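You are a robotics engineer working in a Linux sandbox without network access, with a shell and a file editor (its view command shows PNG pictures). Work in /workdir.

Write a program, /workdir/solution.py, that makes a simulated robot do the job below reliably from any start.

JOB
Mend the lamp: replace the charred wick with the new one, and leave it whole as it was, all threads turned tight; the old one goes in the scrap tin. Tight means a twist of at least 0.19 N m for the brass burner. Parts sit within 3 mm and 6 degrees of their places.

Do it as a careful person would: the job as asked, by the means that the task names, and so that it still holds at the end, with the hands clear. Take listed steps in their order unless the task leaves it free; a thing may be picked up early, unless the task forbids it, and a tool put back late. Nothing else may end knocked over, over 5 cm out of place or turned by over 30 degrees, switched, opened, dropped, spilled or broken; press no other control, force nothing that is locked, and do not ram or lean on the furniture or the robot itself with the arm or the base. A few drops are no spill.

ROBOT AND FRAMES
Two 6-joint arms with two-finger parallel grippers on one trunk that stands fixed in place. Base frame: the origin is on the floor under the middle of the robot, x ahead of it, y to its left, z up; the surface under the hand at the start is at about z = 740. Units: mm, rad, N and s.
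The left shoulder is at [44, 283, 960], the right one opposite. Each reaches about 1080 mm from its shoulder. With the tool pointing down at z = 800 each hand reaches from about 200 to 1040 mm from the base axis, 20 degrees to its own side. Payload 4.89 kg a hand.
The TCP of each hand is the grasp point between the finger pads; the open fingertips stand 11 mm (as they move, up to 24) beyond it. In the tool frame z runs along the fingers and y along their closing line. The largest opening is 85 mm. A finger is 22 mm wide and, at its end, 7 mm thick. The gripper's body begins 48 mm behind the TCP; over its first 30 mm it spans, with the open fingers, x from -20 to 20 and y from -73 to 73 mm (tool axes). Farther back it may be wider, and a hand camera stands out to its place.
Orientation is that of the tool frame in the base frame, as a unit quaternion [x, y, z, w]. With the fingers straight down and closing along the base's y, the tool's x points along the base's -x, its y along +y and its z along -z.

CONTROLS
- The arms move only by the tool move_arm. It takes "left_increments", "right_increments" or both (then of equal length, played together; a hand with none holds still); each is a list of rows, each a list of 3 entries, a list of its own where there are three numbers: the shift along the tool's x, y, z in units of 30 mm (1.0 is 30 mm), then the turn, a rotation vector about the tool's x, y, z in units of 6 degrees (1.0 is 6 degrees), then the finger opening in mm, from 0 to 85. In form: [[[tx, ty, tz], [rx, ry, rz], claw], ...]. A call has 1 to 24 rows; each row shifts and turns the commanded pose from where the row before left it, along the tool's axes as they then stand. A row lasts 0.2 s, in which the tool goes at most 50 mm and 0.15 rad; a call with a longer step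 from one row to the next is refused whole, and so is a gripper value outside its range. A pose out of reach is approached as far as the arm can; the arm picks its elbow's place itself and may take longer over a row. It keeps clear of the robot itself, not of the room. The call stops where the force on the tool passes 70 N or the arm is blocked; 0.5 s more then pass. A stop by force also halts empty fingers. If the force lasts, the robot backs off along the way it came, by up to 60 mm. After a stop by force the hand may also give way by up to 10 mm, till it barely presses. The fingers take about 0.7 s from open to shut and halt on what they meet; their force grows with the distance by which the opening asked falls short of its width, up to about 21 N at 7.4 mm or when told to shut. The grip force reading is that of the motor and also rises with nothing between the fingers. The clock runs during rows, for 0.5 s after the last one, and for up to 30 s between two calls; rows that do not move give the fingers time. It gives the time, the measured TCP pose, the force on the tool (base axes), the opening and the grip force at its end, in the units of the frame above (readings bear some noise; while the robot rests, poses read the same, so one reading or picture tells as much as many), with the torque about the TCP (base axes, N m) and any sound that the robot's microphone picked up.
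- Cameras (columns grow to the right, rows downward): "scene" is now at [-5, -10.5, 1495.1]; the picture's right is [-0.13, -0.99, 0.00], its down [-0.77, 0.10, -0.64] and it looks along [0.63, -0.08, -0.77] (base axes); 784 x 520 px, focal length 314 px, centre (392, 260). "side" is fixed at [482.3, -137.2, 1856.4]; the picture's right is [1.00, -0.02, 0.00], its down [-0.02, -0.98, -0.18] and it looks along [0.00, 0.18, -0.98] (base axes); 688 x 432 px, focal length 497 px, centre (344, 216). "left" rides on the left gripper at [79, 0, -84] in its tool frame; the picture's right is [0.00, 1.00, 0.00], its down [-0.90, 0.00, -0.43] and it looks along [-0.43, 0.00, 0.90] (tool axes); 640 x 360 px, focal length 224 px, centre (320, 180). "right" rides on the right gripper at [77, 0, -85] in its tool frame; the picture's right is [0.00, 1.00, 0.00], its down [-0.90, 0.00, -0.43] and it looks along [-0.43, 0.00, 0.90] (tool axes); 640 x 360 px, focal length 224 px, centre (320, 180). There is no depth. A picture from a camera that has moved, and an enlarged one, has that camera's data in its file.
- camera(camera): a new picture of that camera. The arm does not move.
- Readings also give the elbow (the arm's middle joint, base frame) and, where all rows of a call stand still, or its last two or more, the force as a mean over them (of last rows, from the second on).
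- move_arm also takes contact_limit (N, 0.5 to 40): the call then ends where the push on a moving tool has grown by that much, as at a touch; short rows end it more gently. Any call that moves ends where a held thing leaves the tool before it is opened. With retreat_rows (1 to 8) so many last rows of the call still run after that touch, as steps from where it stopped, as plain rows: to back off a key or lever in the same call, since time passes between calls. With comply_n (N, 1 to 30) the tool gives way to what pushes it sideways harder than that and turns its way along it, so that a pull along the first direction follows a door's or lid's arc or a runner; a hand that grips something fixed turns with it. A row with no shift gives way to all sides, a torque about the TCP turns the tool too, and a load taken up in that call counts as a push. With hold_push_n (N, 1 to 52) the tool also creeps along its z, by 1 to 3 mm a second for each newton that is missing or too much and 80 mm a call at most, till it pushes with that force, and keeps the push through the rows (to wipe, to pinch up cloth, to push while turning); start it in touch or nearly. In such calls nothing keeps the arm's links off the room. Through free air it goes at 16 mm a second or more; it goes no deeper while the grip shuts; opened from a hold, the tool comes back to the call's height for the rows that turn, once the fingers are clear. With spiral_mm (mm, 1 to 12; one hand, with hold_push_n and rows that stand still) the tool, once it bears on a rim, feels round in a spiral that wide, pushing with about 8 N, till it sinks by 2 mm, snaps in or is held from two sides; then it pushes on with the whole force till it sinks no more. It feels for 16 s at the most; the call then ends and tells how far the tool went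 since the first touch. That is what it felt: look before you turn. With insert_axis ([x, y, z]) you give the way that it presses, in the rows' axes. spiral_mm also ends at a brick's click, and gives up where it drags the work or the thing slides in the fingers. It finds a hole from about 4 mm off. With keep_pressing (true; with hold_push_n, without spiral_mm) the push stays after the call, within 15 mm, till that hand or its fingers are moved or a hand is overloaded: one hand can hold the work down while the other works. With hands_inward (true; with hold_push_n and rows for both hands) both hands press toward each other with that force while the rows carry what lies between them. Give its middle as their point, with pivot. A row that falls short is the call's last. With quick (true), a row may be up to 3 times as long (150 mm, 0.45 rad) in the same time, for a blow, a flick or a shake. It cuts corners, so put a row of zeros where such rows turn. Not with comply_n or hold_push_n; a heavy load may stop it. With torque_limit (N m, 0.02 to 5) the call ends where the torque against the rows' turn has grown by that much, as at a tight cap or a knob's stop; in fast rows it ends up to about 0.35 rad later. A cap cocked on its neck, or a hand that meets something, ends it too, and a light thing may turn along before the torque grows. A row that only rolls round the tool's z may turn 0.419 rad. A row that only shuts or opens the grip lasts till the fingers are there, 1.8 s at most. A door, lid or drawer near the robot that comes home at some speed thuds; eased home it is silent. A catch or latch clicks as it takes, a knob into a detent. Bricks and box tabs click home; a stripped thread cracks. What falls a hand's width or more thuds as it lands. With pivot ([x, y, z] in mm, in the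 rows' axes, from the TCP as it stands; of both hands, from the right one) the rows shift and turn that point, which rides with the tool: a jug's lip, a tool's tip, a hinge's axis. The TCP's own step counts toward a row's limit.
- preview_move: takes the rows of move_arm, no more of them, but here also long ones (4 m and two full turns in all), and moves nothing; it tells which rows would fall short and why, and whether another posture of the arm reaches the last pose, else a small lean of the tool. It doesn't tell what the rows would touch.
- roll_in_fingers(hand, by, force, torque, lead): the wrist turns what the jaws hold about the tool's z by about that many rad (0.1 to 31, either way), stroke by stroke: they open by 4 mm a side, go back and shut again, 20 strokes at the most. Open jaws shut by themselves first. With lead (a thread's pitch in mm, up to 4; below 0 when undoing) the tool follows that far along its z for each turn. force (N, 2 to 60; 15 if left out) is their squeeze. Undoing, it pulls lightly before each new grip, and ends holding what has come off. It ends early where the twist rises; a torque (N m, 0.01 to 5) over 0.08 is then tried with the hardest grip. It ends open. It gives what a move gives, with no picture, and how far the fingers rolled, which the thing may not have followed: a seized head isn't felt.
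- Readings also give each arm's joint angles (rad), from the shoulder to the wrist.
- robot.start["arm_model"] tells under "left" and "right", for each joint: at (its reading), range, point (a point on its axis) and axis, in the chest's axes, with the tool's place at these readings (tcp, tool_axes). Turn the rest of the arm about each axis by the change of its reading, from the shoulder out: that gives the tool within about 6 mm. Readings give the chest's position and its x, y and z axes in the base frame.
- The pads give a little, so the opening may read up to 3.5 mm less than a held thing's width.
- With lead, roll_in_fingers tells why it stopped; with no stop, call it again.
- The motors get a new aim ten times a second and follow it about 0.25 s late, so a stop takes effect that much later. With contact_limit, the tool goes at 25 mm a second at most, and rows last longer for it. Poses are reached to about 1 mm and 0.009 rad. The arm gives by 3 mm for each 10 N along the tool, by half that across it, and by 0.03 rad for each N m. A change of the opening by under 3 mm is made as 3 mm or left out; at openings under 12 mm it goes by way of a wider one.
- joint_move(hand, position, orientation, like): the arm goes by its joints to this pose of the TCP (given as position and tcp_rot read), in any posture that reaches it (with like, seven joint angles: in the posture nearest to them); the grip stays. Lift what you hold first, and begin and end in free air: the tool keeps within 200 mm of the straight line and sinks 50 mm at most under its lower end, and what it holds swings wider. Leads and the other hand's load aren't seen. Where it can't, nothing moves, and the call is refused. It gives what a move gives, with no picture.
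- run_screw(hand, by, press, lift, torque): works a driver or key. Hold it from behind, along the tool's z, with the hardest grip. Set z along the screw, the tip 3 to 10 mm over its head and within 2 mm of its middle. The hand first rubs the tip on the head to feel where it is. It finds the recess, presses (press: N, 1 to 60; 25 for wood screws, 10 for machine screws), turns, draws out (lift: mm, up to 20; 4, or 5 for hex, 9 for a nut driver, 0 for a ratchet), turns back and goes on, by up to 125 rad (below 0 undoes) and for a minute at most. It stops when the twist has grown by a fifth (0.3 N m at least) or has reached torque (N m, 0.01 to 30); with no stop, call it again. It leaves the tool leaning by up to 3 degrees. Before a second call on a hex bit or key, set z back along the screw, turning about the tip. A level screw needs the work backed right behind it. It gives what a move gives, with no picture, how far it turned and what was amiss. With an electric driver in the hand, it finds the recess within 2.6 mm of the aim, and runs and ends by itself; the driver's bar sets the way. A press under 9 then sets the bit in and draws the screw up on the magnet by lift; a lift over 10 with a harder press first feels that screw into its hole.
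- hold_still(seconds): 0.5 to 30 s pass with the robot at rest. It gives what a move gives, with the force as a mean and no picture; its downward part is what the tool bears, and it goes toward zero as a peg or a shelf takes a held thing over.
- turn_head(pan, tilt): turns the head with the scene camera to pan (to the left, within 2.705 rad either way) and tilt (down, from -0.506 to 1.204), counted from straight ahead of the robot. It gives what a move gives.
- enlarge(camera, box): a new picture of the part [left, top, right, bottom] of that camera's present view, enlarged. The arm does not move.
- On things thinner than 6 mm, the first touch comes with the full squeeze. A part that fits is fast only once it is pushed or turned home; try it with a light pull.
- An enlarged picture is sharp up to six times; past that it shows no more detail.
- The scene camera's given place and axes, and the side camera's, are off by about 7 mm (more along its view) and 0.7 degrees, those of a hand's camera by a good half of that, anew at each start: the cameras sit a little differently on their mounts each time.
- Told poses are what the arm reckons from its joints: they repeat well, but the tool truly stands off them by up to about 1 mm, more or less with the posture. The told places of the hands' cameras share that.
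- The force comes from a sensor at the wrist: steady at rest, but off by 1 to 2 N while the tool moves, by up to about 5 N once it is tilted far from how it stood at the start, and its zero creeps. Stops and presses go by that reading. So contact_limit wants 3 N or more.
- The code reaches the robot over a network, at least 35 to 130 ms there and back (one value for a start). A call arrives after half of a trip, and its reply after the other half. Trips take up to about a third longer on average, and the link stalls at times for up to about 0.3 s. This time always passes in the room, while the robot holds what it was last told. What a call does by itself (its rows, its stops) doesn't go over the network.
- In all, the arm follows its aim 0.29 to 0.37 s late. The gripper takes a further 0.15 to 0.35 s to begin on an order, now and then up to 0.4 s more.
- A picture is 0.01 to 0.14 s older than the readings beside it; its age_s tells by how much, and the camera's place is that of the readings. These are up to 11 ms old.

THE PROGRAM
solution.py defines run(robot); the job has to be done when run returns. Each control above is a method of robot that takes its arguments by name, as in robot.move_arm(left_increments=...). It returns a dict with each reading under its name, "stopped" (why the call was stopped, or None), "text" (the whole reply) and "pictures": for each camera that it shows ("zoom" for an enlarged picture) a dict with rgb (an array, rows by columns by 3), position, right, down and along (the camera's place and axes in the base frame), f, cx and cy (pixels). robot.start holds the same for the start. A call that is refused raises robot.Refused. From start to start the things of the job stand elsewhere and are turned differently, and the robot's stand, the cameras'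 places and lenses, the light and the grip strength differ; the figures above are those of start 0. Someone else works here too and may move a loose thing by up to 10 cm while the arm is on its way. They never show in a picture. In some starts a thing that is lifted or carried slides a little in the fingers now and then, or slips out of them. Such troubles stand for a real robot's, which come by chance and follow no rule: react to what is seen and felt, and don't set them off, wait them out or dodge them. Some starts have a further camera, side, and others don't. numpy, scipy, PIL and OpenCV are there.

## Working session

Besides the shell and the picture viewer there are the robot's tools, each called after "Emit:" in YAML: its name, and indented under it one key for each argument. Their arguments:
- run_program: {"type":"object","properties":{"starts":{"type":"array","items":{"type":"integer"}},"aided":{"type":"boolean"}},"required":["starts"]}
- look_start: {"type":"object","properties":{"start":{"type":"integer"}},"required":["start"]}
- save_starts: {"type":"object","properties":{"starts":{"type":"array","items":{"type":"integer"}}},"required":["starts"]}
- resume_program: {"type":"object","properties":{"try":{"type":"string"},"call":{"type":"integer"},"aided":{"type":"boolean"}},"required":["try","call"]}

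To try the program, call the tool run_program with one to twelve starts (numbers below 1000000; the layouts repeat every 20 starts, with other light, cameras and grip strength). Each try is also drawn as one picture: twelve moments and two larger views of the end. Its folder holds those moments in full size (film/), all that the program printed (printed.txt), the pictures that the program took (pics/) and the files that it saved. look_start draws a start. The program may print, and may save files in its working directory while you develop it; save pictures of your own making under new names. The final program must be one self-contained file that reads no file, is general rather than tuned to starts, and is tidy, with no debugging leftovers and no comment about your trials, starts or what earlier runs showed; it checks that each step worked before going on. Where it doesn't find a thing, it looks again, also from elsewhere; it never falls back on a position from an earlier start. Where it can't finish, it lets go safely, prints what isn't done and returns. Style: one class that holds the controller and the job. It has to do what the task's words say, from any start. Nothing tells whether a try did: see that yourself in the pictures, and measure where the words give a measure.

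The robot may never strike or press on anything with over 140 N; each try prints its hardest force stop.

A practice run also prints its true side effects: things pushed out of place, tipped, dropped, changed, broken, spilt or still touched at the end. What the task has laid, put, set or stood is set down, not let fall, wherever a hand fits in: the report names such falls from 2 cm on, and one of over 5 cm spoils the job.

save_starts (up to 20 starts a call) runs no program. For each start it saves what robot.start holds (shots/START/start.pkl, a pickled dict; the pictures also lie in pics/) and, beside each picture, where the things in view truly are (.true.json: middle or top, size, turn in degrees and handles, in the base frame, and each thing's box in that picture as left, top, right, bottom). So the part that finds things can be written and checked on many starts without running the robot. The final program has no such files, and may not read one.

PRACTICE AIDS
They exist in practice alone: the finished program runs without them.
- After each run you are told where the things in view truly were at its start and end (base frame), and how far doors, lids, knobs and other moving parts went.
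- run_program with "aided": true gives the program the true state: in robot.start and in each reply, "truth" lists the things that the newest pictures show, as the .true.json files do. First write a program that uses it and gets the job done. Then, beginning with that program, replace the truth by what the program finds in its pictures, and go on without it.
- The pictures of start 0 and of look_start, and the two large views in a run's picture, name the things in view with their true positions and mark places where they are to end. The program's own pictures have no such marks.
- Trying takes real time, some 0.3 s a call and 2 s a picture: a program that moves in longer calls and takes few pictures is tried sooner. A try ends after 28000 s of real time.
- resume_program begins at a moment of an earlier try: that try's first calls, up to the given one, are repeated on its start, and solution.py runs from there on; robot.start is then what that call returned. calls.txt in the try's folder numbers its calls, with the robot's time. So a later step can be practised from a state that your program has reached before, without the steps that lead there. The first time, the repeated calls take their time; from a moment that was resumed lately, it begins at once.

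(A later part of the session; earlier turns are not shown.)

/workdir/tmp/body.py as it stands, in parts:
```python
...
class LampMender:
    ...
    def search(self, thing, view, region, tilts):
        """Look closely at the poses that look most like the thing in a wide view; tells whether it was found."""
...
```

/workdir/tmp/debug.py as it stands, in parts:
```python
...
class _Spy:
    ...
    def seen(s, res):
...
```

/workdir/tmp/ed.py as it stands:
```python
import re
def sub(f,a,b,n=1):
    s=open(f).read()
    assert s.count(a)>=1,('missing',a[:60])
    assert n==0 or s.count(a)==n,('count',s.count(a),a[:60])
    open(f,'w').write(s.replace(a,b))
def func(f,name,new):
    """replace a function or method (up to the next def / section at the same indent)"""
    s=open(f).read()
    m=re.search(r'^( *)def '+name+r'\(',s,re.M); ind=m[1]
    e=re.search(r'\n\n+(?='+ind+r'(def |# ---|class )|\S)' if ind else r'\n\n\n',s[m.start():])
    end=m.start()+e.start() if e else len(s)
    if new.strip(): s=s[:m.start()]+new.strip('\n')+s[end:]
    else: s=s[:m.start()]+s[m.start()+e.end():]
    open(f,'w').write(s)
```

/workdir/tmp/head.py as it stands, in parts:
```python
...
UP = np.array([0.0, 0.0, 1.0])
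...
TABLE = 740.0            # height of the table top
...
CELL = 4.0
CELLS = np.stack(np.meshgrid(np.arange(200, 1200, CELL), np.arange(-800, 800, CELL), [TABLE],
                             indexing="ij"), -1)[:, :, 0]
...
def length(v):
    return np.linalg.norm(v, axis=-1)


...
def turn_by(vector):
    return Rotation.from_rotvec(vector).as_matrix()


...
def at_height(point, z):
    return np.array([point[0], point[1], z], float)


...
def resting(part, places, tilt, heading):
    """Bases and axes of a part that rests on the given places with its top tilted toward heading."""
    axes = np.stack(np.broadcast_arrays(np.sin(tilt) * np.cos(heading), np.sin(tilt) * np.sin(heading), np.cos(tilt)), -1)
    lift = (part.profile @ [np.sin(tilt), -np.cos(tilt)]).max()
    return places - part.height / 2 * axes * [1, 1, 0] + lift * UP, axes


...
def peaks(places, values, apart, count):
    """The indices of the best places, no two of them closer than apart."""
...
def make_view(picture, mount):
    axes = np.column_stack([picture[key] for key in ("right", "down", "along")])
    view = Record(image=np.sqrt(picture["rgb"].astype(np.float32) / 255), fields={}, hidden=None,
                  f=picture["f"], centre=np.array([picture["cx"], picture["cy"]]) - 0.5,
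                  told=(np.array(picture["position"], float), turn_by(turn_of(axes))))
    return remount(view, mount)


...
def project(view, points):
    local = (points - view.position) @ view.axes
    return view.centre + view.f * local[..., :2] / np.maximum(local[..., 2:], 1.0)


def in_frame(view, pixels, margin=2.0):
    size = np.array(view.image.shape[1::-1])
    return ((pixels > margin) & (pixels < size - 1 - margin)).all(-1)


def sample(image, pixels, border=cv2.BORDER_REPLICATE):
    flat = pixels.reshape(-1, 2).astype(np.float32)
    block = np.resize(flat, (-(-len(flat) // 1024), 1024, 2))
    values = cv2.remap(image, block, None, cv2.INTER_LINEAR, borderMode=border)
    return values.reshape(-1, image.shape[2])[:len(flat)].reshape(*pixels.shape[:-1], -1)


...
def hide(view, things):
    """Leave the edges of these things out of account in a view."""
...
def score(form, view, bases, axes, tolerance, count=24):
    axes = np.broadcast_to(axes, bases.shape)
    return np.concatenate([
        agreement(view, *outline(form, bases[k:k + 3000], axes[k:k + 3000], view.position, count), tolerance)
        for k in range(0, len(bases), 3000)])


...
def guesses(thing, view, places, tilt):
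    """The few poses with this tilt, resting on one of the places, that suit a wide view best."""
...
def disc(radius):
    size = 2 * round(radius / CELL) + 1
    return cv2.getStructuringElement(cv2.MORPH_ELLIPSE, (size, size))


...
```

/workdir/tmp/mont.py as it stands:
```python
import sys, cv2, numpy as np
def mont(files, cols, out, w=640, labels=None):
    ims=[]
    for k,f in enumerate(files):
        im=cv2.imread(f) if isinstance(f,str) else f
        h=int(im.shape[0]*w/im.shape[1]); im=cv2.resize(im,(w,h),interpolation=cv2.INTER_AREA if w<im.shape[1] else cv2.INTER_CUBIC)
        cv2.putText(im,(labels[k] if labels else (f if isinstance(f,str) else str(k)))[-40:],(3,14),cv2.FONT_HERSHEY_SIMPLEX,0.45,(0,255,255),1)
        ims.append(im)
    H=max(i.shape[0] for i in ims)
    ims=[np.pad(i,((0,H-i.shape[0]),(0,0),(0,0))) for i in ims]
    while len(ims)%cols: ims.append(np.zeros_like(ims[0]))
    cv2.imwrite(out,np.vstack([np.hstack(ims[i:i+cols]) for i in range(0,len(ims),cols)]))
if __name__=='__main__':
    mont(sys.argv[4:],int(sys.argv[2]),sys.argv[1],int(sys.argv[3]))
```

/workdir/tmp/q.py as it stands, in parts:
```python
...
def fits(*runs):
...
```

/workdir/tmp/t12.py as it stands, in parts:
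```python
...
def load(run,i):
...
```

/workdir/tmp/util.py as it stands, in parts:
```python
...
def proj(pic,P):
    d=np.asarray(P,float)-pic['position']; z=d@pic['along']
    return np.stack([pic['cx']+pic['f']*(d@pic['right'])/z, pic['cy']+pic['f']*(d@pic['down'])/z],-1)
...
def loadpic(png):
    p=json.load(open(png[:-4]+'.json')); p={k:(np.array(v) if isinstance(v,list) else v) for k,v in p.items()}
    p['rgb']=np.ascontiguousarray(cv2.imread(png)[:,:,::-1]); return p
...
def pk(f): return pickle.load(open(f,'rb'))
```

```bash
cd /workdir; ls runs/018_start6/ | grep -v fit_ ; ls runs/018_start6/pics | sed -n '1,12p;60,70p' | tr '\n' ' '; echo; cat runs/018_start6/pics/$(ls runs/018_start6/pics | grep json | sed -n 20p); echo; grep -n -A12 "> locate" runs/018_start9/log.txt | cut -c1-190 | head -50; cat tmp/util.py | head -60
```

```text
calls.txt
film
film.png
fits.pkl
log.txt
pics
printed.txt
solution.py
000_left.json 000_left.png 000_right.json 000_right.png 000_scene.json 000_scene.png 000_side.json 000_side.png 004_zoom.json 004_zoom.png 006_zoom.json 006_zoom.png 108_zoom.png 109_zoom.json 109_zoom.png 111_zoom.json 111_zoom.png 114_zoom.json 114_zoom.png 116_zoom.json 116_zoom.png 123_left.json 123_left.png 
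{"position": [408.9, -279.5, 982.7], "right": [0.2652, 0.9642, 0.0002], "down": [0.8053, -0.2216, 0.5499], "along": [0.5303, -0.1457, -0.8352], "f": 545.1, "cx": 322.4, "cy": 294.3, "age_s": 0.125}
23:  43.7 c29 > locate shade
24-  45.9 c33    fit shade p16 [18, 14, 0.3] q 0.9 c [763.4, 245.6, 890.6] d [-0.3, 0.2, -11.9] tilt 0.12 ERR [0.39, 0.62, 0.61] ttilt 0
25-  45.9 c33   FOUND shade [763.3, 245.7, 890.5] axis [0.0, 0.0, 1.0] truth [763.0, 245.0, 890.0] 0 stack 4
26-  45.9 c33 > bring shade set_aside
27-  45.9 c33   < plan shade [[768.0, 72.0, 740.0], [0.0, 0.0, 1.0]] = ['left', -0.01, 0.0]
28-  45.9 c33 > pick shade left -0.01 0.0
29-  57.3 c35    fit shade p17 [15] q 0.81 c [763.1, 245.5, 890.5] d [-0.23, -0.18, 0.0] tilt 0.0 ERR [0.1, 0.52, 0.5] ttilt 0
30-  61.1 c37    fit shade p18 [8] q 0.52 c [763.3, 245.3, 890.5] d [0.16, -0.21, 0.0] tilt 0.0 ERR [0.26, 0.31, 0.5] ttilt 0
31-  63.4 c38   < grip 0 = 53.2
32-  63.4 c39    fit shade p19 [8] q 0.45 c [763.2, 245.6, 890.5] d [-0.02, 0.28, 0.0] tilt 0.0 ERR [0.24, 0.59, 0.5] ttilt 0
33-  63.4 c40    INJECT shade
34-  65.7 c40   RAISE the shade slipped out of the fingers
35-  65.7 c40 > recover shade
--
37:  67.4 c41 > locate shade
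38-  69.4 c45    fit shade p21 [18, 14, 0.3] q 0.9 c [763.9, 246.3, 890.6] d [0.3, 0.9, -11.9] tilt 0.14 ERR [-0.14, 0.26, 0.62] ttilt 0
39-  69.4 c45   FOUND shade [763.8, 246.4, 890.5] axis [0.0, 0.0, 1.0] truth [764.0, 246.0, 890.0] 0 stack 4
40-  69.4 c45 > bring shade set_aside
41-  69.4 c45   < plan shade [[768.0, 72.0, 740.0], [0.0, 0.0, 1.0]] = ['left', -0.01, 0.0]
42-  69.4 c45 > pick shade left -0.01 0.0
43-  80.7 c47    fit shade p22 [15] q 0.8 c [763.9, 246.3, 890.5] d [0.13, -0.06, 0.0] tilt 0.0 ERR [-0.08, 0.32, 0.5] ttilt 0
44-  84.4 c49    fit shade p23 [8] q 0.51 c [764.1, 246.1, 890.5] d [0.21, -0.17, 0.0] tilt 0.0 ERR [0.13, 0.15, 0.5] ttilt 0
45-  86.8 c50   < grip 0 = 52.8
46-  86.8 c51    fit shade p24 [8] q 0.44 c [764.2, 247.3, 890.5] d [0.1, 1.2, 0.0] tilt 0.0 ERR [0.22, 0.35, 0.5] ttilt 0
47-  90.3 c52 > lower [768.0, 72.0, 740.0] [0.0, 0.0, 1.0]
48-  95.1 c54 > check_load
49-  95.1 c55    fit shade p25 [10, 12, 0.2] q 0.45 c [767.9, 71.2, 806.9] d [0.01, 0.03, -0.21] tilt 0.11 ERR [-0.14, 0.2, -0.11] ttilt 0
--
107: 185.8 c105 > locate burner
108- 190.2 c109    fit burner p36 [18, 14, 0.3] q 0.89 c [763.9, 245.1, 846.5] d [0.3, 0.3, -8.0] tilt 0.16 ERR [-0.09, 0.13, 0.5] ttilt 0
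109- 190.2 c109   FOUND burner [763.9, 245.1, 846.5] axis [0.0, -0.0, 1.0] truth [764.0, 245.0, 846.0] 0 stack 2
110- 190.2 c109 > bring burner set_aside
111- 190.2 c109   < plan burner [[800.0, 432.0, 740.0], [0.0, 0.0, 1.0]] [0.0] = ['left', -0.01, 0.0]
112- 190.2 c109 > pick burner left -0.01 0.0
113- 195.5 c111    fit burner p37 [15, 6, 0.15] q 0.87 c [763.9, 245.0, 846.4] d [-0.01, -0.15, -0.1] tilt 0.12 ERR [-0.13, -0.03, 0.4] ttilt 0
114- 199.7 c113    fit burner p38 [8, 6, 0.15] q 0.67 c [763.8, 244.9, 846.3] d [-0.02, -0.05, -0.09] tilt 0.15 ERR [-0.17, -0.11, 0.31] ttilt 0
115- 202.3 c114   < grip 0 = 53.2
116- 202.3 c115    fit burner p39 [8, 6, 0.15] q 0.64 c [763.8, 244.9, 846.3] d [0.0, 0.02, -0.03] tilt 0.08 ERR [-0.16, -0.06, 0.28] ttilt 0
117- 202.3 c115 > unscrew
118- 204.5 c116    STOP row 4 (left hand): touch; the commanded pose now lies on the row's line, as far along as the tool got [764.2, 245.0, 860.3] F [-0.2, 0.2, -0.2] Tz -0.01 w 53.2
119- 205.6 c117   < stroke = [-1.58, 1.56]
--
130: 221.4 c125 > locate burner
131- 225.4 c129    fit burner p41 [10] q 0.88 c [794.0, 404.3, 764.5] d [0.11, -0.16, 0.0] tilt 0.0 ERR [-0.0, 1.3, 0.5] ttilt 0
132- 225.4 c129   FOUND burner [794.0, 404.3, 764.5] axis [0.0, 0.0, 1.0] truth [794.0, 403.0, 764.0] 0 stack 1
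133- 225.4 c130    fit charred wick p42 [15] q 0.71 c [763.4, 245.7, 842.0] d [-0.19, 0.86, 0.0] tilt 0.0 ERR [0.37, 0.74, 0.0] ttilt 0
134- 225.4 c130 > bring charred wick put_in_tin
135- 225.4 c130   < plan charred wick [[680.0, -117.5, 744.0], [0.0, 0.0, 1.0]] = ['left', -0.01, 0.0]
136- 225.4 c130 > pick charred wick left -0.01 0.0
137- 229.8 c132    fit charred wick p43 [15] q 0.71 c [763.7, 245.3, 842.0] d [0.33, -0.39, 0.0] tilt 0.0 ERR [0.71, 0.34, 0.0] ttilt 0
import sys; sys.path.insert(0,'/workdir/tmp')
import numpy as np, cv2, pickle, json, glob
from mont import mont
def proj(pic,P):
    d=np.asarray(P,float)-pic['position']; z=d@pic['along']
    return np.stack([pic['cx']+pic['f']*(d@pic['right'])/z, pic['cy']+pic['f']*(d@pic['down'])/z],-1)
def ortho(pic,z=740,x0=250,x1=1100,y0=-600,y1=700,res=2.5):
    X,Y=np.meshgrid(np.arange(x1,x0,-res),np.arange(y1,y0,-res),indexing='ij')
    P=np.stack([X,Y,np.full_like(X,z)],-1); uv=proj(pic,P).astype(np.float32)
    uv[((P-pic['position'])@pic['along'])<=0]=-10
    return cv2.remap(np.ascontiguousarray(pic['rgb'][:,:,::-1]),uv[...,0]-.5,uv[...,1]-.5,cv2.INTER_LINEAR)
def truth(i):
    th={}
    for f in glob.glob(f'/workdir/shots/{i}/pics/*.true.json'):
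        for t in json.load(open(f))['things']:
            if 'centre' in t: th[t['name']]=t
    return th
def start(i): return pickle.load(open(f'/workdir/shots/{i}/start.pkl','rb'))
def loadpic(png):
    p=json.load(open(png[:-4]+'.json')); p={k:(np.array(v) if isinstance(v,list) else v) for k,v in p.items()}
    p['rgb']=np.ascontiguousarray(cv2.imread(png)[:,:,::-1]); return p
def elev(pic,c,z0,z1,r,res=0.15):
    """picture mapped on the vertical plane through c that faces the camera, with a mm grid"""
    d=np.array([c[0],c[1],0])-pic['position']*[1,1,0]; d/=np.linalg.norm(d); u=np.array([d[1],-d[0],0])
    Z,U=np.meshgrid(np.arange(z1,z0,-res),np.arange(-r,r,res),indexing='ij')
    P=np.array([c[0],c[1],0])+U[...,None]*u+Z[...,None]*np.array([0,0,1.])
    uv=proj(pic,P).astype(np.float32)
    im=cv2.remap(np.ascontiguousarray(pic['rgb'][:,:,::-1]),uv[...,0]-.5,uv[...,1]-.5,cv2.INTER_CUBIC)
    im=(255*(im/255.)**0.7).astype(np.uint8); ov=im.copy()
    for z in range(int(np.ceil(z0/10))*10,int(z1),10):
        y=int((z1-z)/res); cv2.line(ov,(0,y),(im.shape[1],y),(0,255,0),1); cv2.putText(im,str(z),(0,y),0,0.45,(0,0,255))
    for x in range(-int(r/10)*10,int(r),10):
        y=int((x+r)/res); cv2.line(ov,(y,0),(y,im.shape[0]),(0,255,0),1); cv2.putText(im,str(x),(y,12),0,0.45,(0,0,255))
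    return cv2.addWeighted(im,0.75,ov,0.25,0)
def pk(f): return pickle.load(open(f,'rb'))
```

```bash
cd /workdir/tmp; cat > t14.py <<'EOF'
from util import *
import re,os
def events(*runs):
    for run in runs:
        for d in sorted(glob.glob('/workdir/runs/%s_*'%run)):
            L=open(d+'/log.txt').read().split('\n'); F=pk(d+'/fits.pkl')
            mt=re.search(r'mount (\[.*?\]) (\[.*?\])','\n'.join(L)); mount=np.r_[eval(mt[1]),np.radians(eval(mt[2]))]
            for k,l in enumerate(L):
                m=re.match(r'\s*[\d.]+ c(\d+) > locate (.*)',l)
                if not m: continue
                for l2 in L[k+1:]:
                    if 'FOUND' in l2 or 'RAISE' in l2: break
                c1=int(re.search(r' c(\d+)',l2)[1]); c0=int(m[1])
                t=re.search(r'truth (\[.*?\]) (\S+)',l2)
                if not t: continue
                fs=[f for f in sorted(glob.glob(d+'/pics/*.png')) if ('left' in f or 'right' in f) and c0<int(os.path.basename(f).split('_')[0])<=c1]
                yield dict(dir=d,name=m[2],c0=c0,files=fs,centre=np.array(eval(t[1])),tilt=float(t[2]),mount=mount)
if __name__=='__main__':
    ims=[];seen=set()
    for e in events('017','018'):
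        if 'wick' not in e['name'] or e['tilt']<40: continue
        key=(e['dir'],tuple(np.round(e['centre']/10)))
        print(e['dir'][-10:],e['name'],e['c0'],len(e['files']),e['centre'],e['tilt'])
        if key in seen: continue
        seen.add(key)
        p=loadpic(e['files'][0]); im=p['rgb'][:,:,::-1].copy(); u=proj(p,e['centre'])
        cv2.circle(im,(int(u[0]),int(u[1])),25,(0,255,0),1); ims.append(im)
    mont(ims[:6],2,'m.png',640)
EOF
python t14.py
```

```text
18_start11 charred wick 98 0 [707. -98. 752.] 90.0Traceback (most recent call last):
  File "/workdir/tmp/t14.py", line 26, in <module>
    p=loadpic(e['files'][0]); im=p['rgb'][:,:,::-1].copy(); u=proj(p,e['centre'])
              ~~~~~~~~~~^^^
IndexError: list index out of range
```

View /workdir/tmp/m.png

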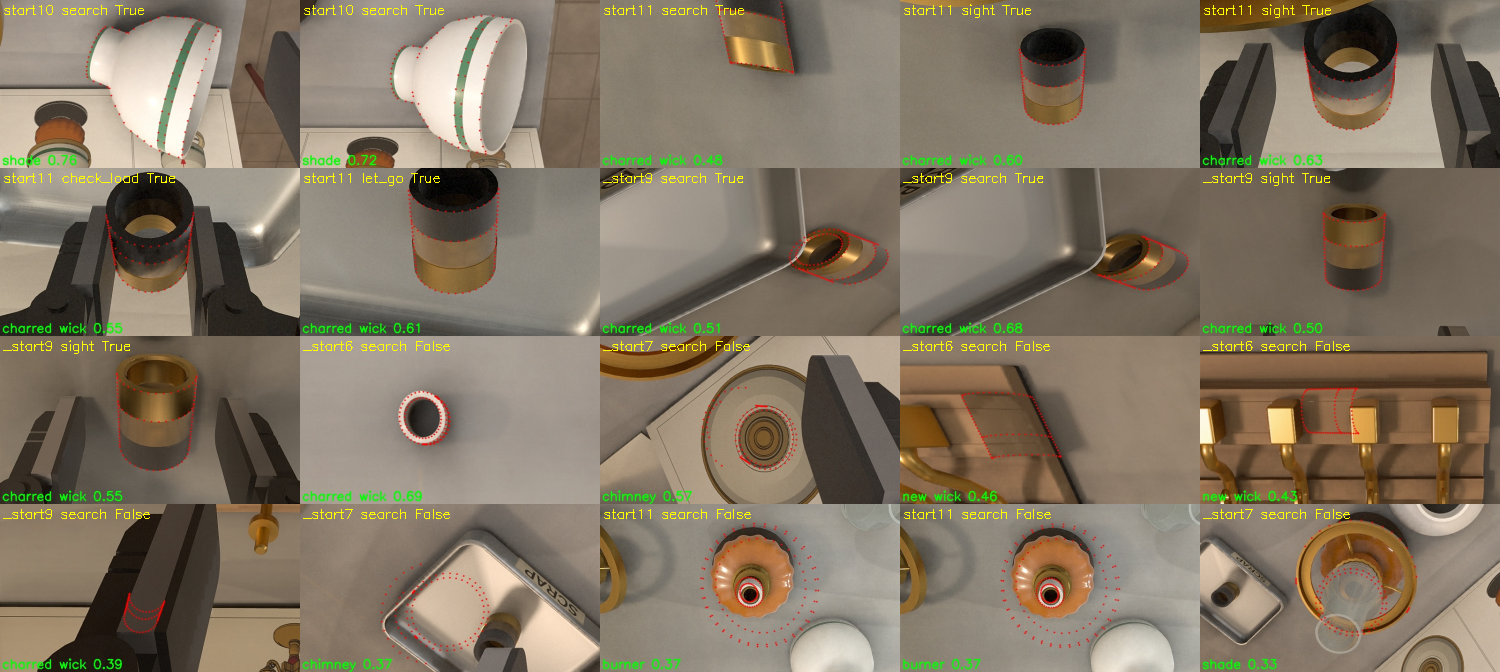

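```bash
cd /workdir; ls runs/018_start11/pics | grep png | tr '\n' ' ' | cut -c1-900; echo; grep -n -A6 "locate charred" runs/018_start11/log.txt | cut -c1-150; sed -n 95,108p runs/018_start11/calls.txt | cut -c1-120
```

```text
000_left.png 000_right.png 000_scene.png 000_side.png 004_zoom.png 006_zoom.png 009_zoom.png 011_zoom.png 014_zoom.png 016_zoom.png 018_left.png 019_zoom.png 021_zoom.png 023_left.png 026_left.png 028_zoom.png 031_zoom.png 033_zoom.png 038_zoom.png 045_zoom.png 048_zoom.png 051_zoom.png 053_zoom.png 058_zoom.png 064_zoom.png 067_zoom.png 069_zoom.png 072_zoom.png 104_zoom.png 109_zoom.png 113_zoom.png 115_zoom.png 118_zoom.png 125_left.png 126_zoom.png 127_zoom.png 128_zoom.png 129_zoom.png 132_left.png 133_zoom.png 134_zoom.png 135_zoom.png 136_zoom.png 140_zoom.png 144_left.png 145_zoom.png 146_zoom.png 147_zoom.png 149_zoom.png 152_zoom.png 154_zoom.png 157_zoom.png 161_zoom.png 166_zoom.png 171_zoom.png 176_zoom.png 178_zoom.png 180_zoom.png 184_zoom.png 190_left.png 191_zoom.png 195_zoom.png 197_zoom.png 199_zoom.png 202_zoom.png 208_left.png 209_zoom.png 210_zoom.png 211_zoom.png 2

95: 158.8 c98 > locate charred wick
96- 161.3 c102    fit charred wick p31 [10, 10, 0.25] q 0.21 c [890.5, -37.2, 748.3] d [4.0, 0.3, -7.8] tilt 76.41 ERR [183.5, 60.8, -3.7] ttilt 90
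97- 161.3 c103    fit charred wick p32 [10, 10, 0.25] q 0.3 c [901.0, -308.6, 736.9] d [13.6, -4.1, -16.1] tilt 88.26 ERR [194.0, -210.6, -15.1] ttilt
98- 161.3 c104    fit charred wick p33 [10] q 0.2 c [885.2, -39.3, 755.0] d [1.5, -1.4, 0.0] tilt 0.0 ERR [178.2, 58.7, 3.0] ttilt 90
99- 161.3 c105    fit charred wick p34 [10] q 0.17 c [690.2, -99.5, 755.0] d [-0.1, -1.0, 0.0] tilt 0.0 ERR [-16.8, -1.5, 3.0] ttilt 90
100- 168.8 c108    fit charred wick p36 [10, 10, 0.25] q 0.33 c [874.1, 116.8, 751.8] d [-0.7, -0.4, -2.8] tilt 82.61 ERR [167.1, 214.8, -0.2] ttilt 9
101- 168.8 c109    fit charred wick p37 [10, 10, 0.25] q 0.33 c [883.8, -183.9, 734.2] d [15.3, -7.1, -20.4] tilt 82.43 ERR [176.8, -85.9, -17.8] ttil
--
113: 181.6 c115 > locate charred wick
114- 184.7 c119    fit charred wick p42 [10, 10, 0.25] q 0.34 c [851.7, 388.8, 753.5] d [0.2, 0.2, 4.7] tilt 104.52 ERR [144.7, 486.8, 1.5] ttilt 90
115- 184.7 c120    fit charred wick p43 [10] q 0.18 c [714.9, -89.3, 755.0] d [0.7, -1.3, 0.0] tilt 0.0 ERR [7.9, 8.7, 3.0] ttilt 90
116- 184.7 c121    fit charred wick p44 [10, 10, 0.25] q 0.48 c [707.0, -98.2, 751.4] d [-0.8, -1.6, -1.1] tilt 90.37 ERR [-0.02, -0.24, -0.57] ttilt 
117- 184.7 c122    fit charred wick p45 [10] q 0.17 c [714.0, -92.9, 755.0] d [-0.0, -3.3, 0.0] tilt 0.0 ERR [7.0, 5.1, 3.0] ttilt 90
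118- 184.7 c122   FOUND charred wick [707.0, -98.2, 751.4] axis [1.0, -0.09, -0.01] truth [707.0, -98.0, 752.0] 90 stack 0
119- 184.7 c122 > bring charred wick put_in_tin
95 152.8 s enlarge
96 154.7 s move_arm
97 157.4 s move_arm
98 158.8 s move_arm
99 159.7 s move_arm
100 161.3 s move_arm
101 161.4 s camera
102 166.1 s enlarge
103 166.5 s enlarge
104 166.9 s enlarge
105 167.0 s enlarge
106 168.8 s move_arm
107 168.8 s camera
108 174.9 s enlarge
```

```bash
cd /workdir/tmp; cat > t15.py <<'EOF'
from t14 import *
exec(open('head.py').read())
ims=[]
for e in events('017','018'):
    if 'wick' not in e['name'] or e['tilt']<40: continue
    for f in e['files'][:2]:
        v=make_view(loadpic(f),e['mount']); u=project(v,e['centre'])
        if not in_frame(v,u): continue
        print(f[-30:],e['name'],e['centre'],u.round())
        im=(v.image[:,:,::-1]**1.5*255).astype(np.uint8).copy(); cv2.circle(im,(int(u[0]),int(u[1])),22,(0,255,0),1); ims.append(im)
mont(ims[:9],3,'m.png',520)
EOF
python t15.py
```

```text
s/018_start6/pics/107_left.png charred wick [566. -48. 752.] [160. 163.]
s/018_start9/pics/171_left.png charred wick [694. -49. 752.] [360. 135.]
s/018_start9/pics/196_left.png charred wick [694. -49. 752.] [243.  40.]
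s/018_start9/pics/203_left.png charred wick [694. -49. 752.] [320.  85.]
/018_start9/pics/240_right.png charred wick [694. -49. 752.] [539. 115.]
/018_start9/pics/268_right.png charred wick [694. -49. 752.] [528. 120.]
```

View /workdir/tmp/m.png

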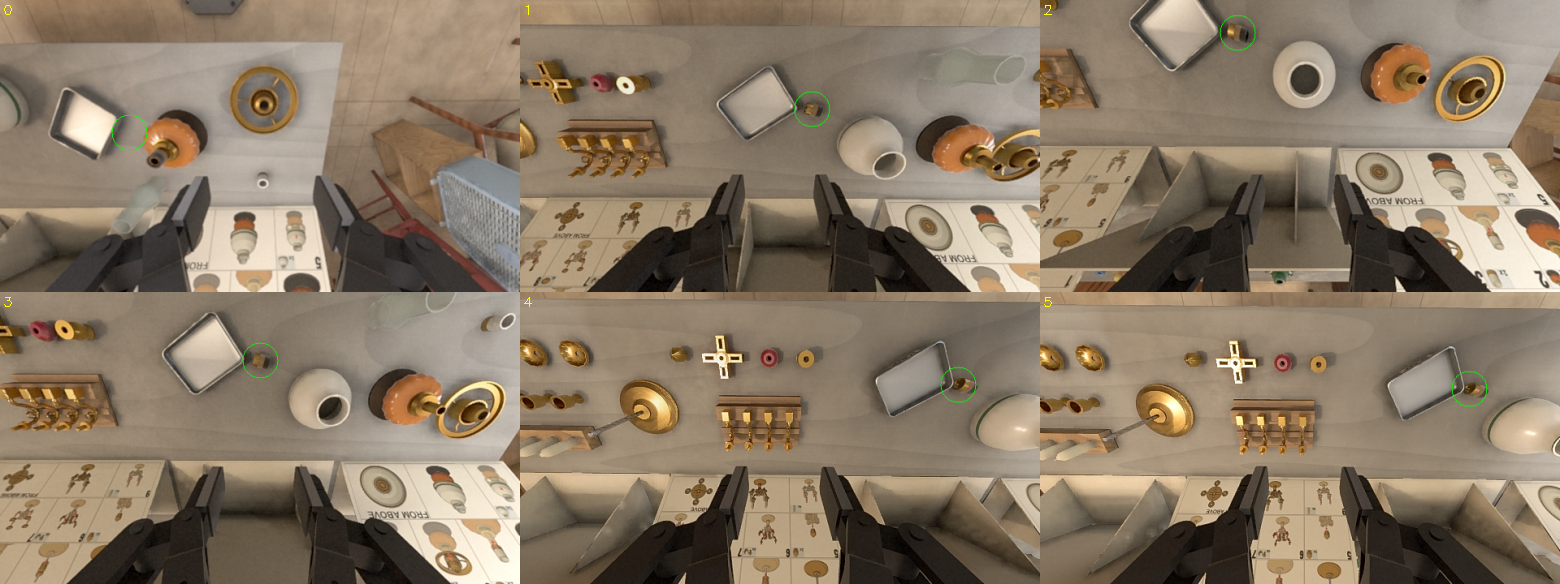

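```bash
cd /workdir/tmp; cat > t16.py <<'EOF'
from t14 import *
import t12,time
exec(open('head.py').read())
for e in events('018'):
    if 'wick' not in e['name'] or e['tilt']<40 or 'start6' in e['dir']: continue
    i=int(e['dir'].split('start')[1])
    for f in e['files']:
        v=make_view(loadpic(f),e['mount']); u=project(v,e['centre'])
        if not in_frame(v,u): continue
        m,_=t12.load(e['dir'],i)
        F=pk(e['dir']+'/fits.pkl'); oth=[m.font,m.new_wick]
        for t in (m.shade,m.chimney,m.burner):
            g=[x for x in F if x['name']==t.name and x['call']<e['c0'] and x['found']['quality']>0.4][-1]; t.base=g['found']['base']; oth.append(t)
        hide(v,oth)
        top=cv2.erode(np.uint8(m.top),disc(12))>0
        near=length(CELLS-at_height(e['centre'],740))<380
        cl=np.zeros(top.shape,bool)
        for c in m.clutter: cl|=length(CELLS[...,:2]-c[:2])<30
        for name,reg in (('all',m.top&near),('free',top&near&~cl)):
            t0=time.time()
            P=[p for t in (0,np.pi/2) for p in guesses(m.old_wick,v,CELLS[reg],t)]; P.sort(key=lambda p:-p.quality)
            print(f[-20:],name,[(round(p.quality,2),int(length(p.base+15*p.axis-e['centre'])),int(p.axis[2]>.5)) for p in P],round(time.time()-t0,1))
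EOF
python t16.py 2>&1 | sed 's/np.float[0-9]*//g'
```

```text
t9/pics/171_left.png all [((0.51), 352, 0), ((0.5), 237, 0), ((0.49), 368, 0), ((0.47), 340, 1), ((0.46), 323, 1), ((0.45), 309, 1)] 6.7
t9/pics/171_left.png free [((0.5), 237, 0), ((0.49), 230, 0), ((0.47), 302, 0), ((0.38), 301, 1), ((0.38), 225, 1), ((0.37), 102, 1)] 4.5
t9/pics/196_left.png all [((0.54), 17, 1), ((0.54), 17, 1), ((0.42), 146, 0), ((0.4), 149, 0), ((0.36), 165, 0), ((0.35), 3, 1)] 5.6
t9/pics/196_left.png free [((0.54), 17, 1), ((0.54), 18, 1), ((0.42), 146, 0), ((0.4), 149, 0), ((0.36), 165, 0), ((0.35), 3, 1)] 5.1
t9/pics/203_left.png all [((0.55), 351, 0), ((0.52), 350, 1), ((0.51), 17, 1), ((0.51), 343, 1), ((0.47), 371, 0), ((0.35), 149, 0)] 6.1
t9/pics/203_left.png free [((0.51), 17, 1), ((0.47), 27, 1), ((0.44), 8, 1), ((0.38), 170, 0), ((0.35), 148, 0), ((0.31), 367, 0)] 5.1
9/pics/240_right.png all [((0.64), 12, 0), ((0.62), 324, 1), ((0.61), 324, 1), ((0.46), 6, 0), ((0.45), 352, 1), ((0.43), 381, 0)] 5.1
9/pics/240_right.png free [((0.64), 12, 0), ((0.49), 4, 0), ((0.44), 3, 1), ((0.37), 222, 0), ((0.37), 324, 1), ((0.35), 18, 1)] 5.6
9/pics/268_right.png all [((0.66), 12, 0), ((0.61), 328, 1), ((0.5), 7, 0), ((0.44), 357, 1), ((0.41), 384, 0), ((0.41), 380, 1)] 7.4
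9/pics/268_right.png free [((0.66), 12, 0), ((0.5), 7, 0), ((0.45), 4, 1), ((0.38), 313, 0), ((0.37), 308, 1), ((0.37), 308, 1)] 5.8
```

```bash
cd /workdir/tmp; cp head.py head_v2.py; cp body.py body_v2.py; cat > e1.py <<'EOF'
from ed import *
func('head.py','guesses','''
def guesses(thing, view, places, tilt):
    """The few poses with this tilt, resting on one of the places, that suit a view best."""
    step = min(np.sqrt(thing.height) * (0.7 if tilt else 0.4), 0.15 * np.sqrt(len(places)))
    headings = max(1.0, np.pi * thing.height * np.sin(tilt) / step)
    random = np.random.default_rng(0)
    count = int(len(places) * (CELL / step) ** 2 * headings) + 1
    spots = random.choice(places, count) + random.uniform(-0.5, 0.5, (count, 3)) * [CELL, CELL, 0]
    bases, axes = resting(thing, spots, tilt, random.uniform(-np.pi, np.pi, count))
    edges = thing.aside if tilt > 0.9 else thing.above
    values = score(edges, view, bases, axes, step, 12)
    for k in peaks(bases, values, 4 * step, 3):
        spot, heading, spread = spots[k], np.arctan2(axes[k, 1], axes[k, 0]), step
        while spread > min(1.0, step / 3):
            tries = spot + random.normal(size=(300, 3)) * [spread, spread, 0]
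            turns = heading + random.normal(size=300) * 2 * spread / thing.height
            spread *= 0.6
            merits = score(edges, view, *resting(thing, tries, tilt, turns), spread)
            spot, heading = tries[merits.argmax()], turns[merits.argmax()]
        base, axis = resting(thing, spot, tilt, heading)
        yield Record(base=base, axis=axis, quality=merits.max())


def specks(view, places, size):
    """How much a thing of this size at each place would stand out from what is on every side of it."""
    centres = places + size * UP
    image = cv2.GaussianBlur(view.image, (0, 0), 0.35 * size * view.f / (view.position[2] - TABLE))
    inside = sample(image, project(view, centres))
    sides = [length(inside - sample(image, project(view, centres + turn_by(angle * UP) @ [2 * size, 0, 0])))
             for angle in np.arange(0, 2 * np.pi, 0.4)]
    pixels = project(view, centres)
    shown = in_frame(view, pixels, 8) & (sample(np.float32(view.hidden)[..., None], pixels)[..., 0] == 0)
    return np.min(sides, 0) * shown
''')
EOF
python e1.py; cat > t16.py <<'EOF'
from t14 import *
import t12,time
exec(open('head.py').read())
ims=[]
for e in events('018'):
    if 'wick' not in e['name'] or e['tilt']<40 or 'start6' in e['dir']: continue
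    i=int(e['dir'].split('start')[1])
    for f in e['files']:
        v=make_view(loadpic(f),e['mount']); u=project(v,e['centre'])
        if not in_frame(v,u): continue
        m,_=t12.load(e['dir'],i)
        F=pk(e['dir']+'/fits.pkl'); oth=[m.font,m.new_wick]
        for t in (m.shade,m.chimney,m.burner):
            g=[x for x in F if x['name']==t.name and x['call']<e['c0'] and x['found']['quality']>0.4][-1]; t.base=g['found']['base']; oth.append(t)
        hide(v,oth)
        top=cv2.erode(np.uint8(m.top),disc(12))>0
        near=length(CELLS-at_height(e['centre'],740))<380
        cl=np.zeros(top.shape,bool)
        for c in m.clutter: cl|=length(CELLS[...,:2]-c[:2])<30
        im=(v.image[:,:,::-1]**1.5*255).astype(np.uint8).copy()
        for name,reg in (('all',m.top&near),('free',top&near&~cl)):
            P=CELLS[reg]; s=specks(v,P,12.5)
            K=list(peaks(P,s,25,6))
            print(f[-20:],name,[(round(float(s[k]),3),int(length((P[k]-e['centre'])[:2]))) for k in K])
            for k in K: cv2.circle(im,tuple(int(x) for x in project(v,P[k]+12*UP)),12 if name=='all' else 15,(0,0,255) if name=='all' else (0,255,0),1)
        ims.append(im)
mont(ims[:4],2,'m.png',640)
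EOF
python t16.py 2>&1
```

```text
t9/pics/171_left.png all [(0.378, 349), (0.204, 323), (0.181, 14), (0.17, 309), (0.155, 25), (0.154, 148)]
t9/pics/171_left.png free [(0.181, 14), (0.17, 309), (0.155, 25), (0.154, 148), (0.137, 72), (0.108, 82)]
t9/pics/196_left.png all [(0.383, 18), (0.218, 11), (0.139, 136), (0.138, 179), (0.125, 320), (0.125, 157)]
t9/pics/196_left.png free [(0.383, 18), (0.218, 11), (0.139, 136), (0.138, 179), (0.125, 157), (0.124, 157)]
t9/pics/203_left.png all [(0.273, 13), (0.239, 354), (0.197, 23), (0.188, 99), (0.177, 72), (0.164, 327)]
t9/pics/203_left.png free [(0.273, 13), (0.197, 23), (0.188, 99), (0.177, 72), (0.148, 140), (0.134, 179)]
9/pics/240_right.png all [(0.307, 7), (0.229, 322), (0.185, 357), (0.149, 300), (0.129, 370), (0.109, 37)]
9/pics/240_right.png free [(0.307, 7), (0.109, 37), (0.106, 31), (0.106, 314), (0.103, 157), (0.095, 159)]
9/pics/268_right.png all [(0.29, 7), (0.205, 322), (0.182, 357), (0.154, 379), (0.134, 297), (0.13, 335)]
9/pics/268_right.png free [(0.29, 7), (0.134, 297), (0.13, 335), (0.109, 31), (0.094, 38), (0.088, 146)]
```

View /workdir/tmp/m.png

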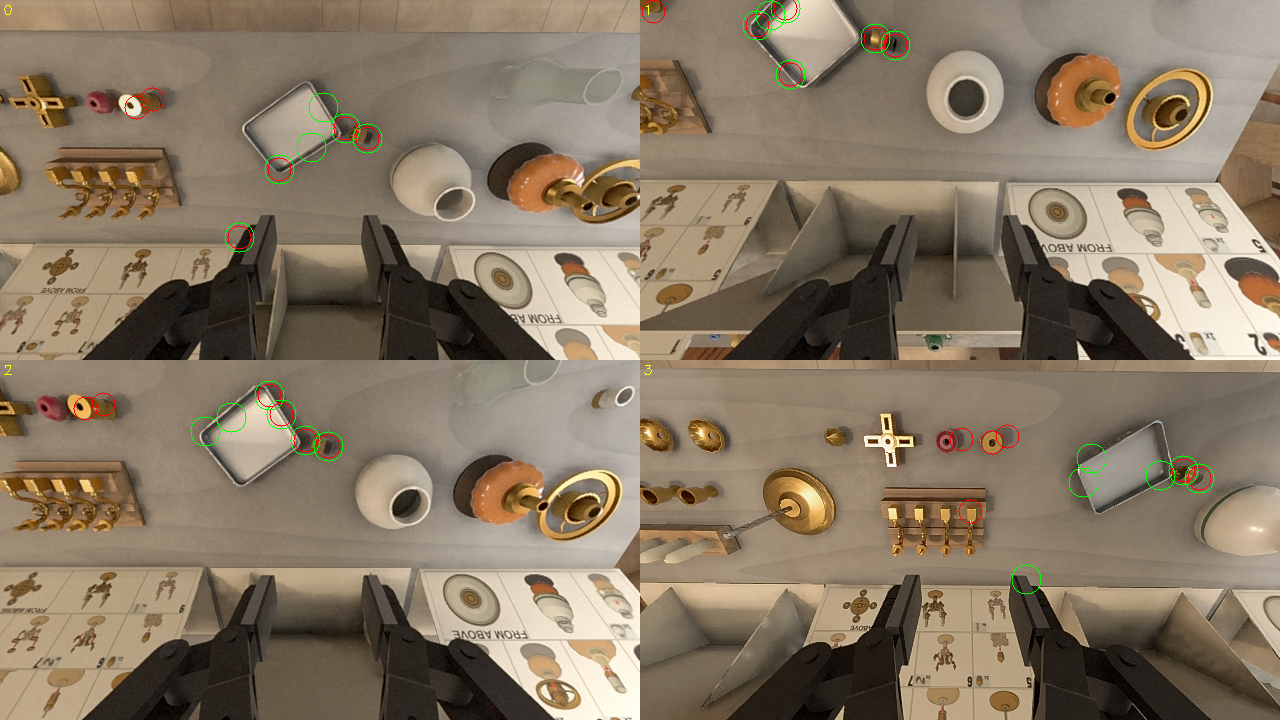

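```bash
cd /workdir/tmp; cat > e1.py <<'EOF'
from ed import *
func('head.py','specks','''
def warmth(colours):
    return np.log((colours[..., 0] + 0.02) / (colours[..., 2] + 0.02))


def brass_specks(view, places, size):
    """How much warmer in colour a thing of this size at each place is than nearly all that is round it."""
    centres = places + size * UP
    image = cv2.GaussianBlur(view.image, (0, 0), 0.3 * size * view.f / (view.position[2] - TABLE))
    around = [warmth(sample(image, project(view, centres + turn_by(angle * UP) @ [2 * size, 0, 0])))
              for angle in np.arange(0, 2 * np.pi, 0.4)]
    pixels = project(view, centres)
    shown = in_frame(view, pixels, 8) & (sample(np.float32(view.hidden)[..., None], pixels)[..., 0] == 0)
    return shown * (warmth(sample(image, pixels)) - np.percentile(around, 85, axis=0))
''')
EOF
python e1.py; sed -i 's/s=specks(/s=brass_specks(/' t16.py; python t16.py 2>&1
```

```text
t9/pics/171_left.png all [(0.596, 330), (0.371, 7), (0.356, 376), (0.2, 278), (0.175, 379), (0.122, 378)]
t9/pics/171_left.png free [(0.371, 7), (0.2, 278), (0.111, 300), (0.099, 207), (0.077, 248), (0.04, 163)]
t9/pics/196_left.png all [(0.394, 11), (0.099, 377), (0.085, 378), (0.034, 329), (0.03, 346), (0.028, 339)]
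t9/pics/196_left.png free [(0.394, 11), (0.012, 83), (0.007, 184), (0.007, 38), (0.005, 215), (0.005, 174)]
t9/pics/203_left.png all [(0.564, 363), (0.515, 379), (0.401, 7), (0.273, 330), (0.159, 378), (0.058, 345)]
t9/pics/203_left.png free [(0.401, 7), (0.013, 168), (0.009, 146), (0.009, 205), (0.009, 80), (0.009, 98)]
9/pics/240_right.png all [(0.843, 6), (0.64, 322), (0.452, 378), (0.226, 355), (0.145, 312), (0.134, 364)]
9/pics/240_right.png free [(0.843, 6), (0.091, 25), (0.059, 138), (0.053, 333), (0.042, 151), (0.027, 127)]
9/pics/268_right.png all [(0.782, 6), (0.546, 322), (0.395, 378), (0.325, 355), (0.154, 367), (0.099, 25)]
9/pics/268_right.png free [(0.782, 6), (0.099, 25), (0.064, 298), (0.063, 127), (0.044, 143), (0.035, 315)]
```

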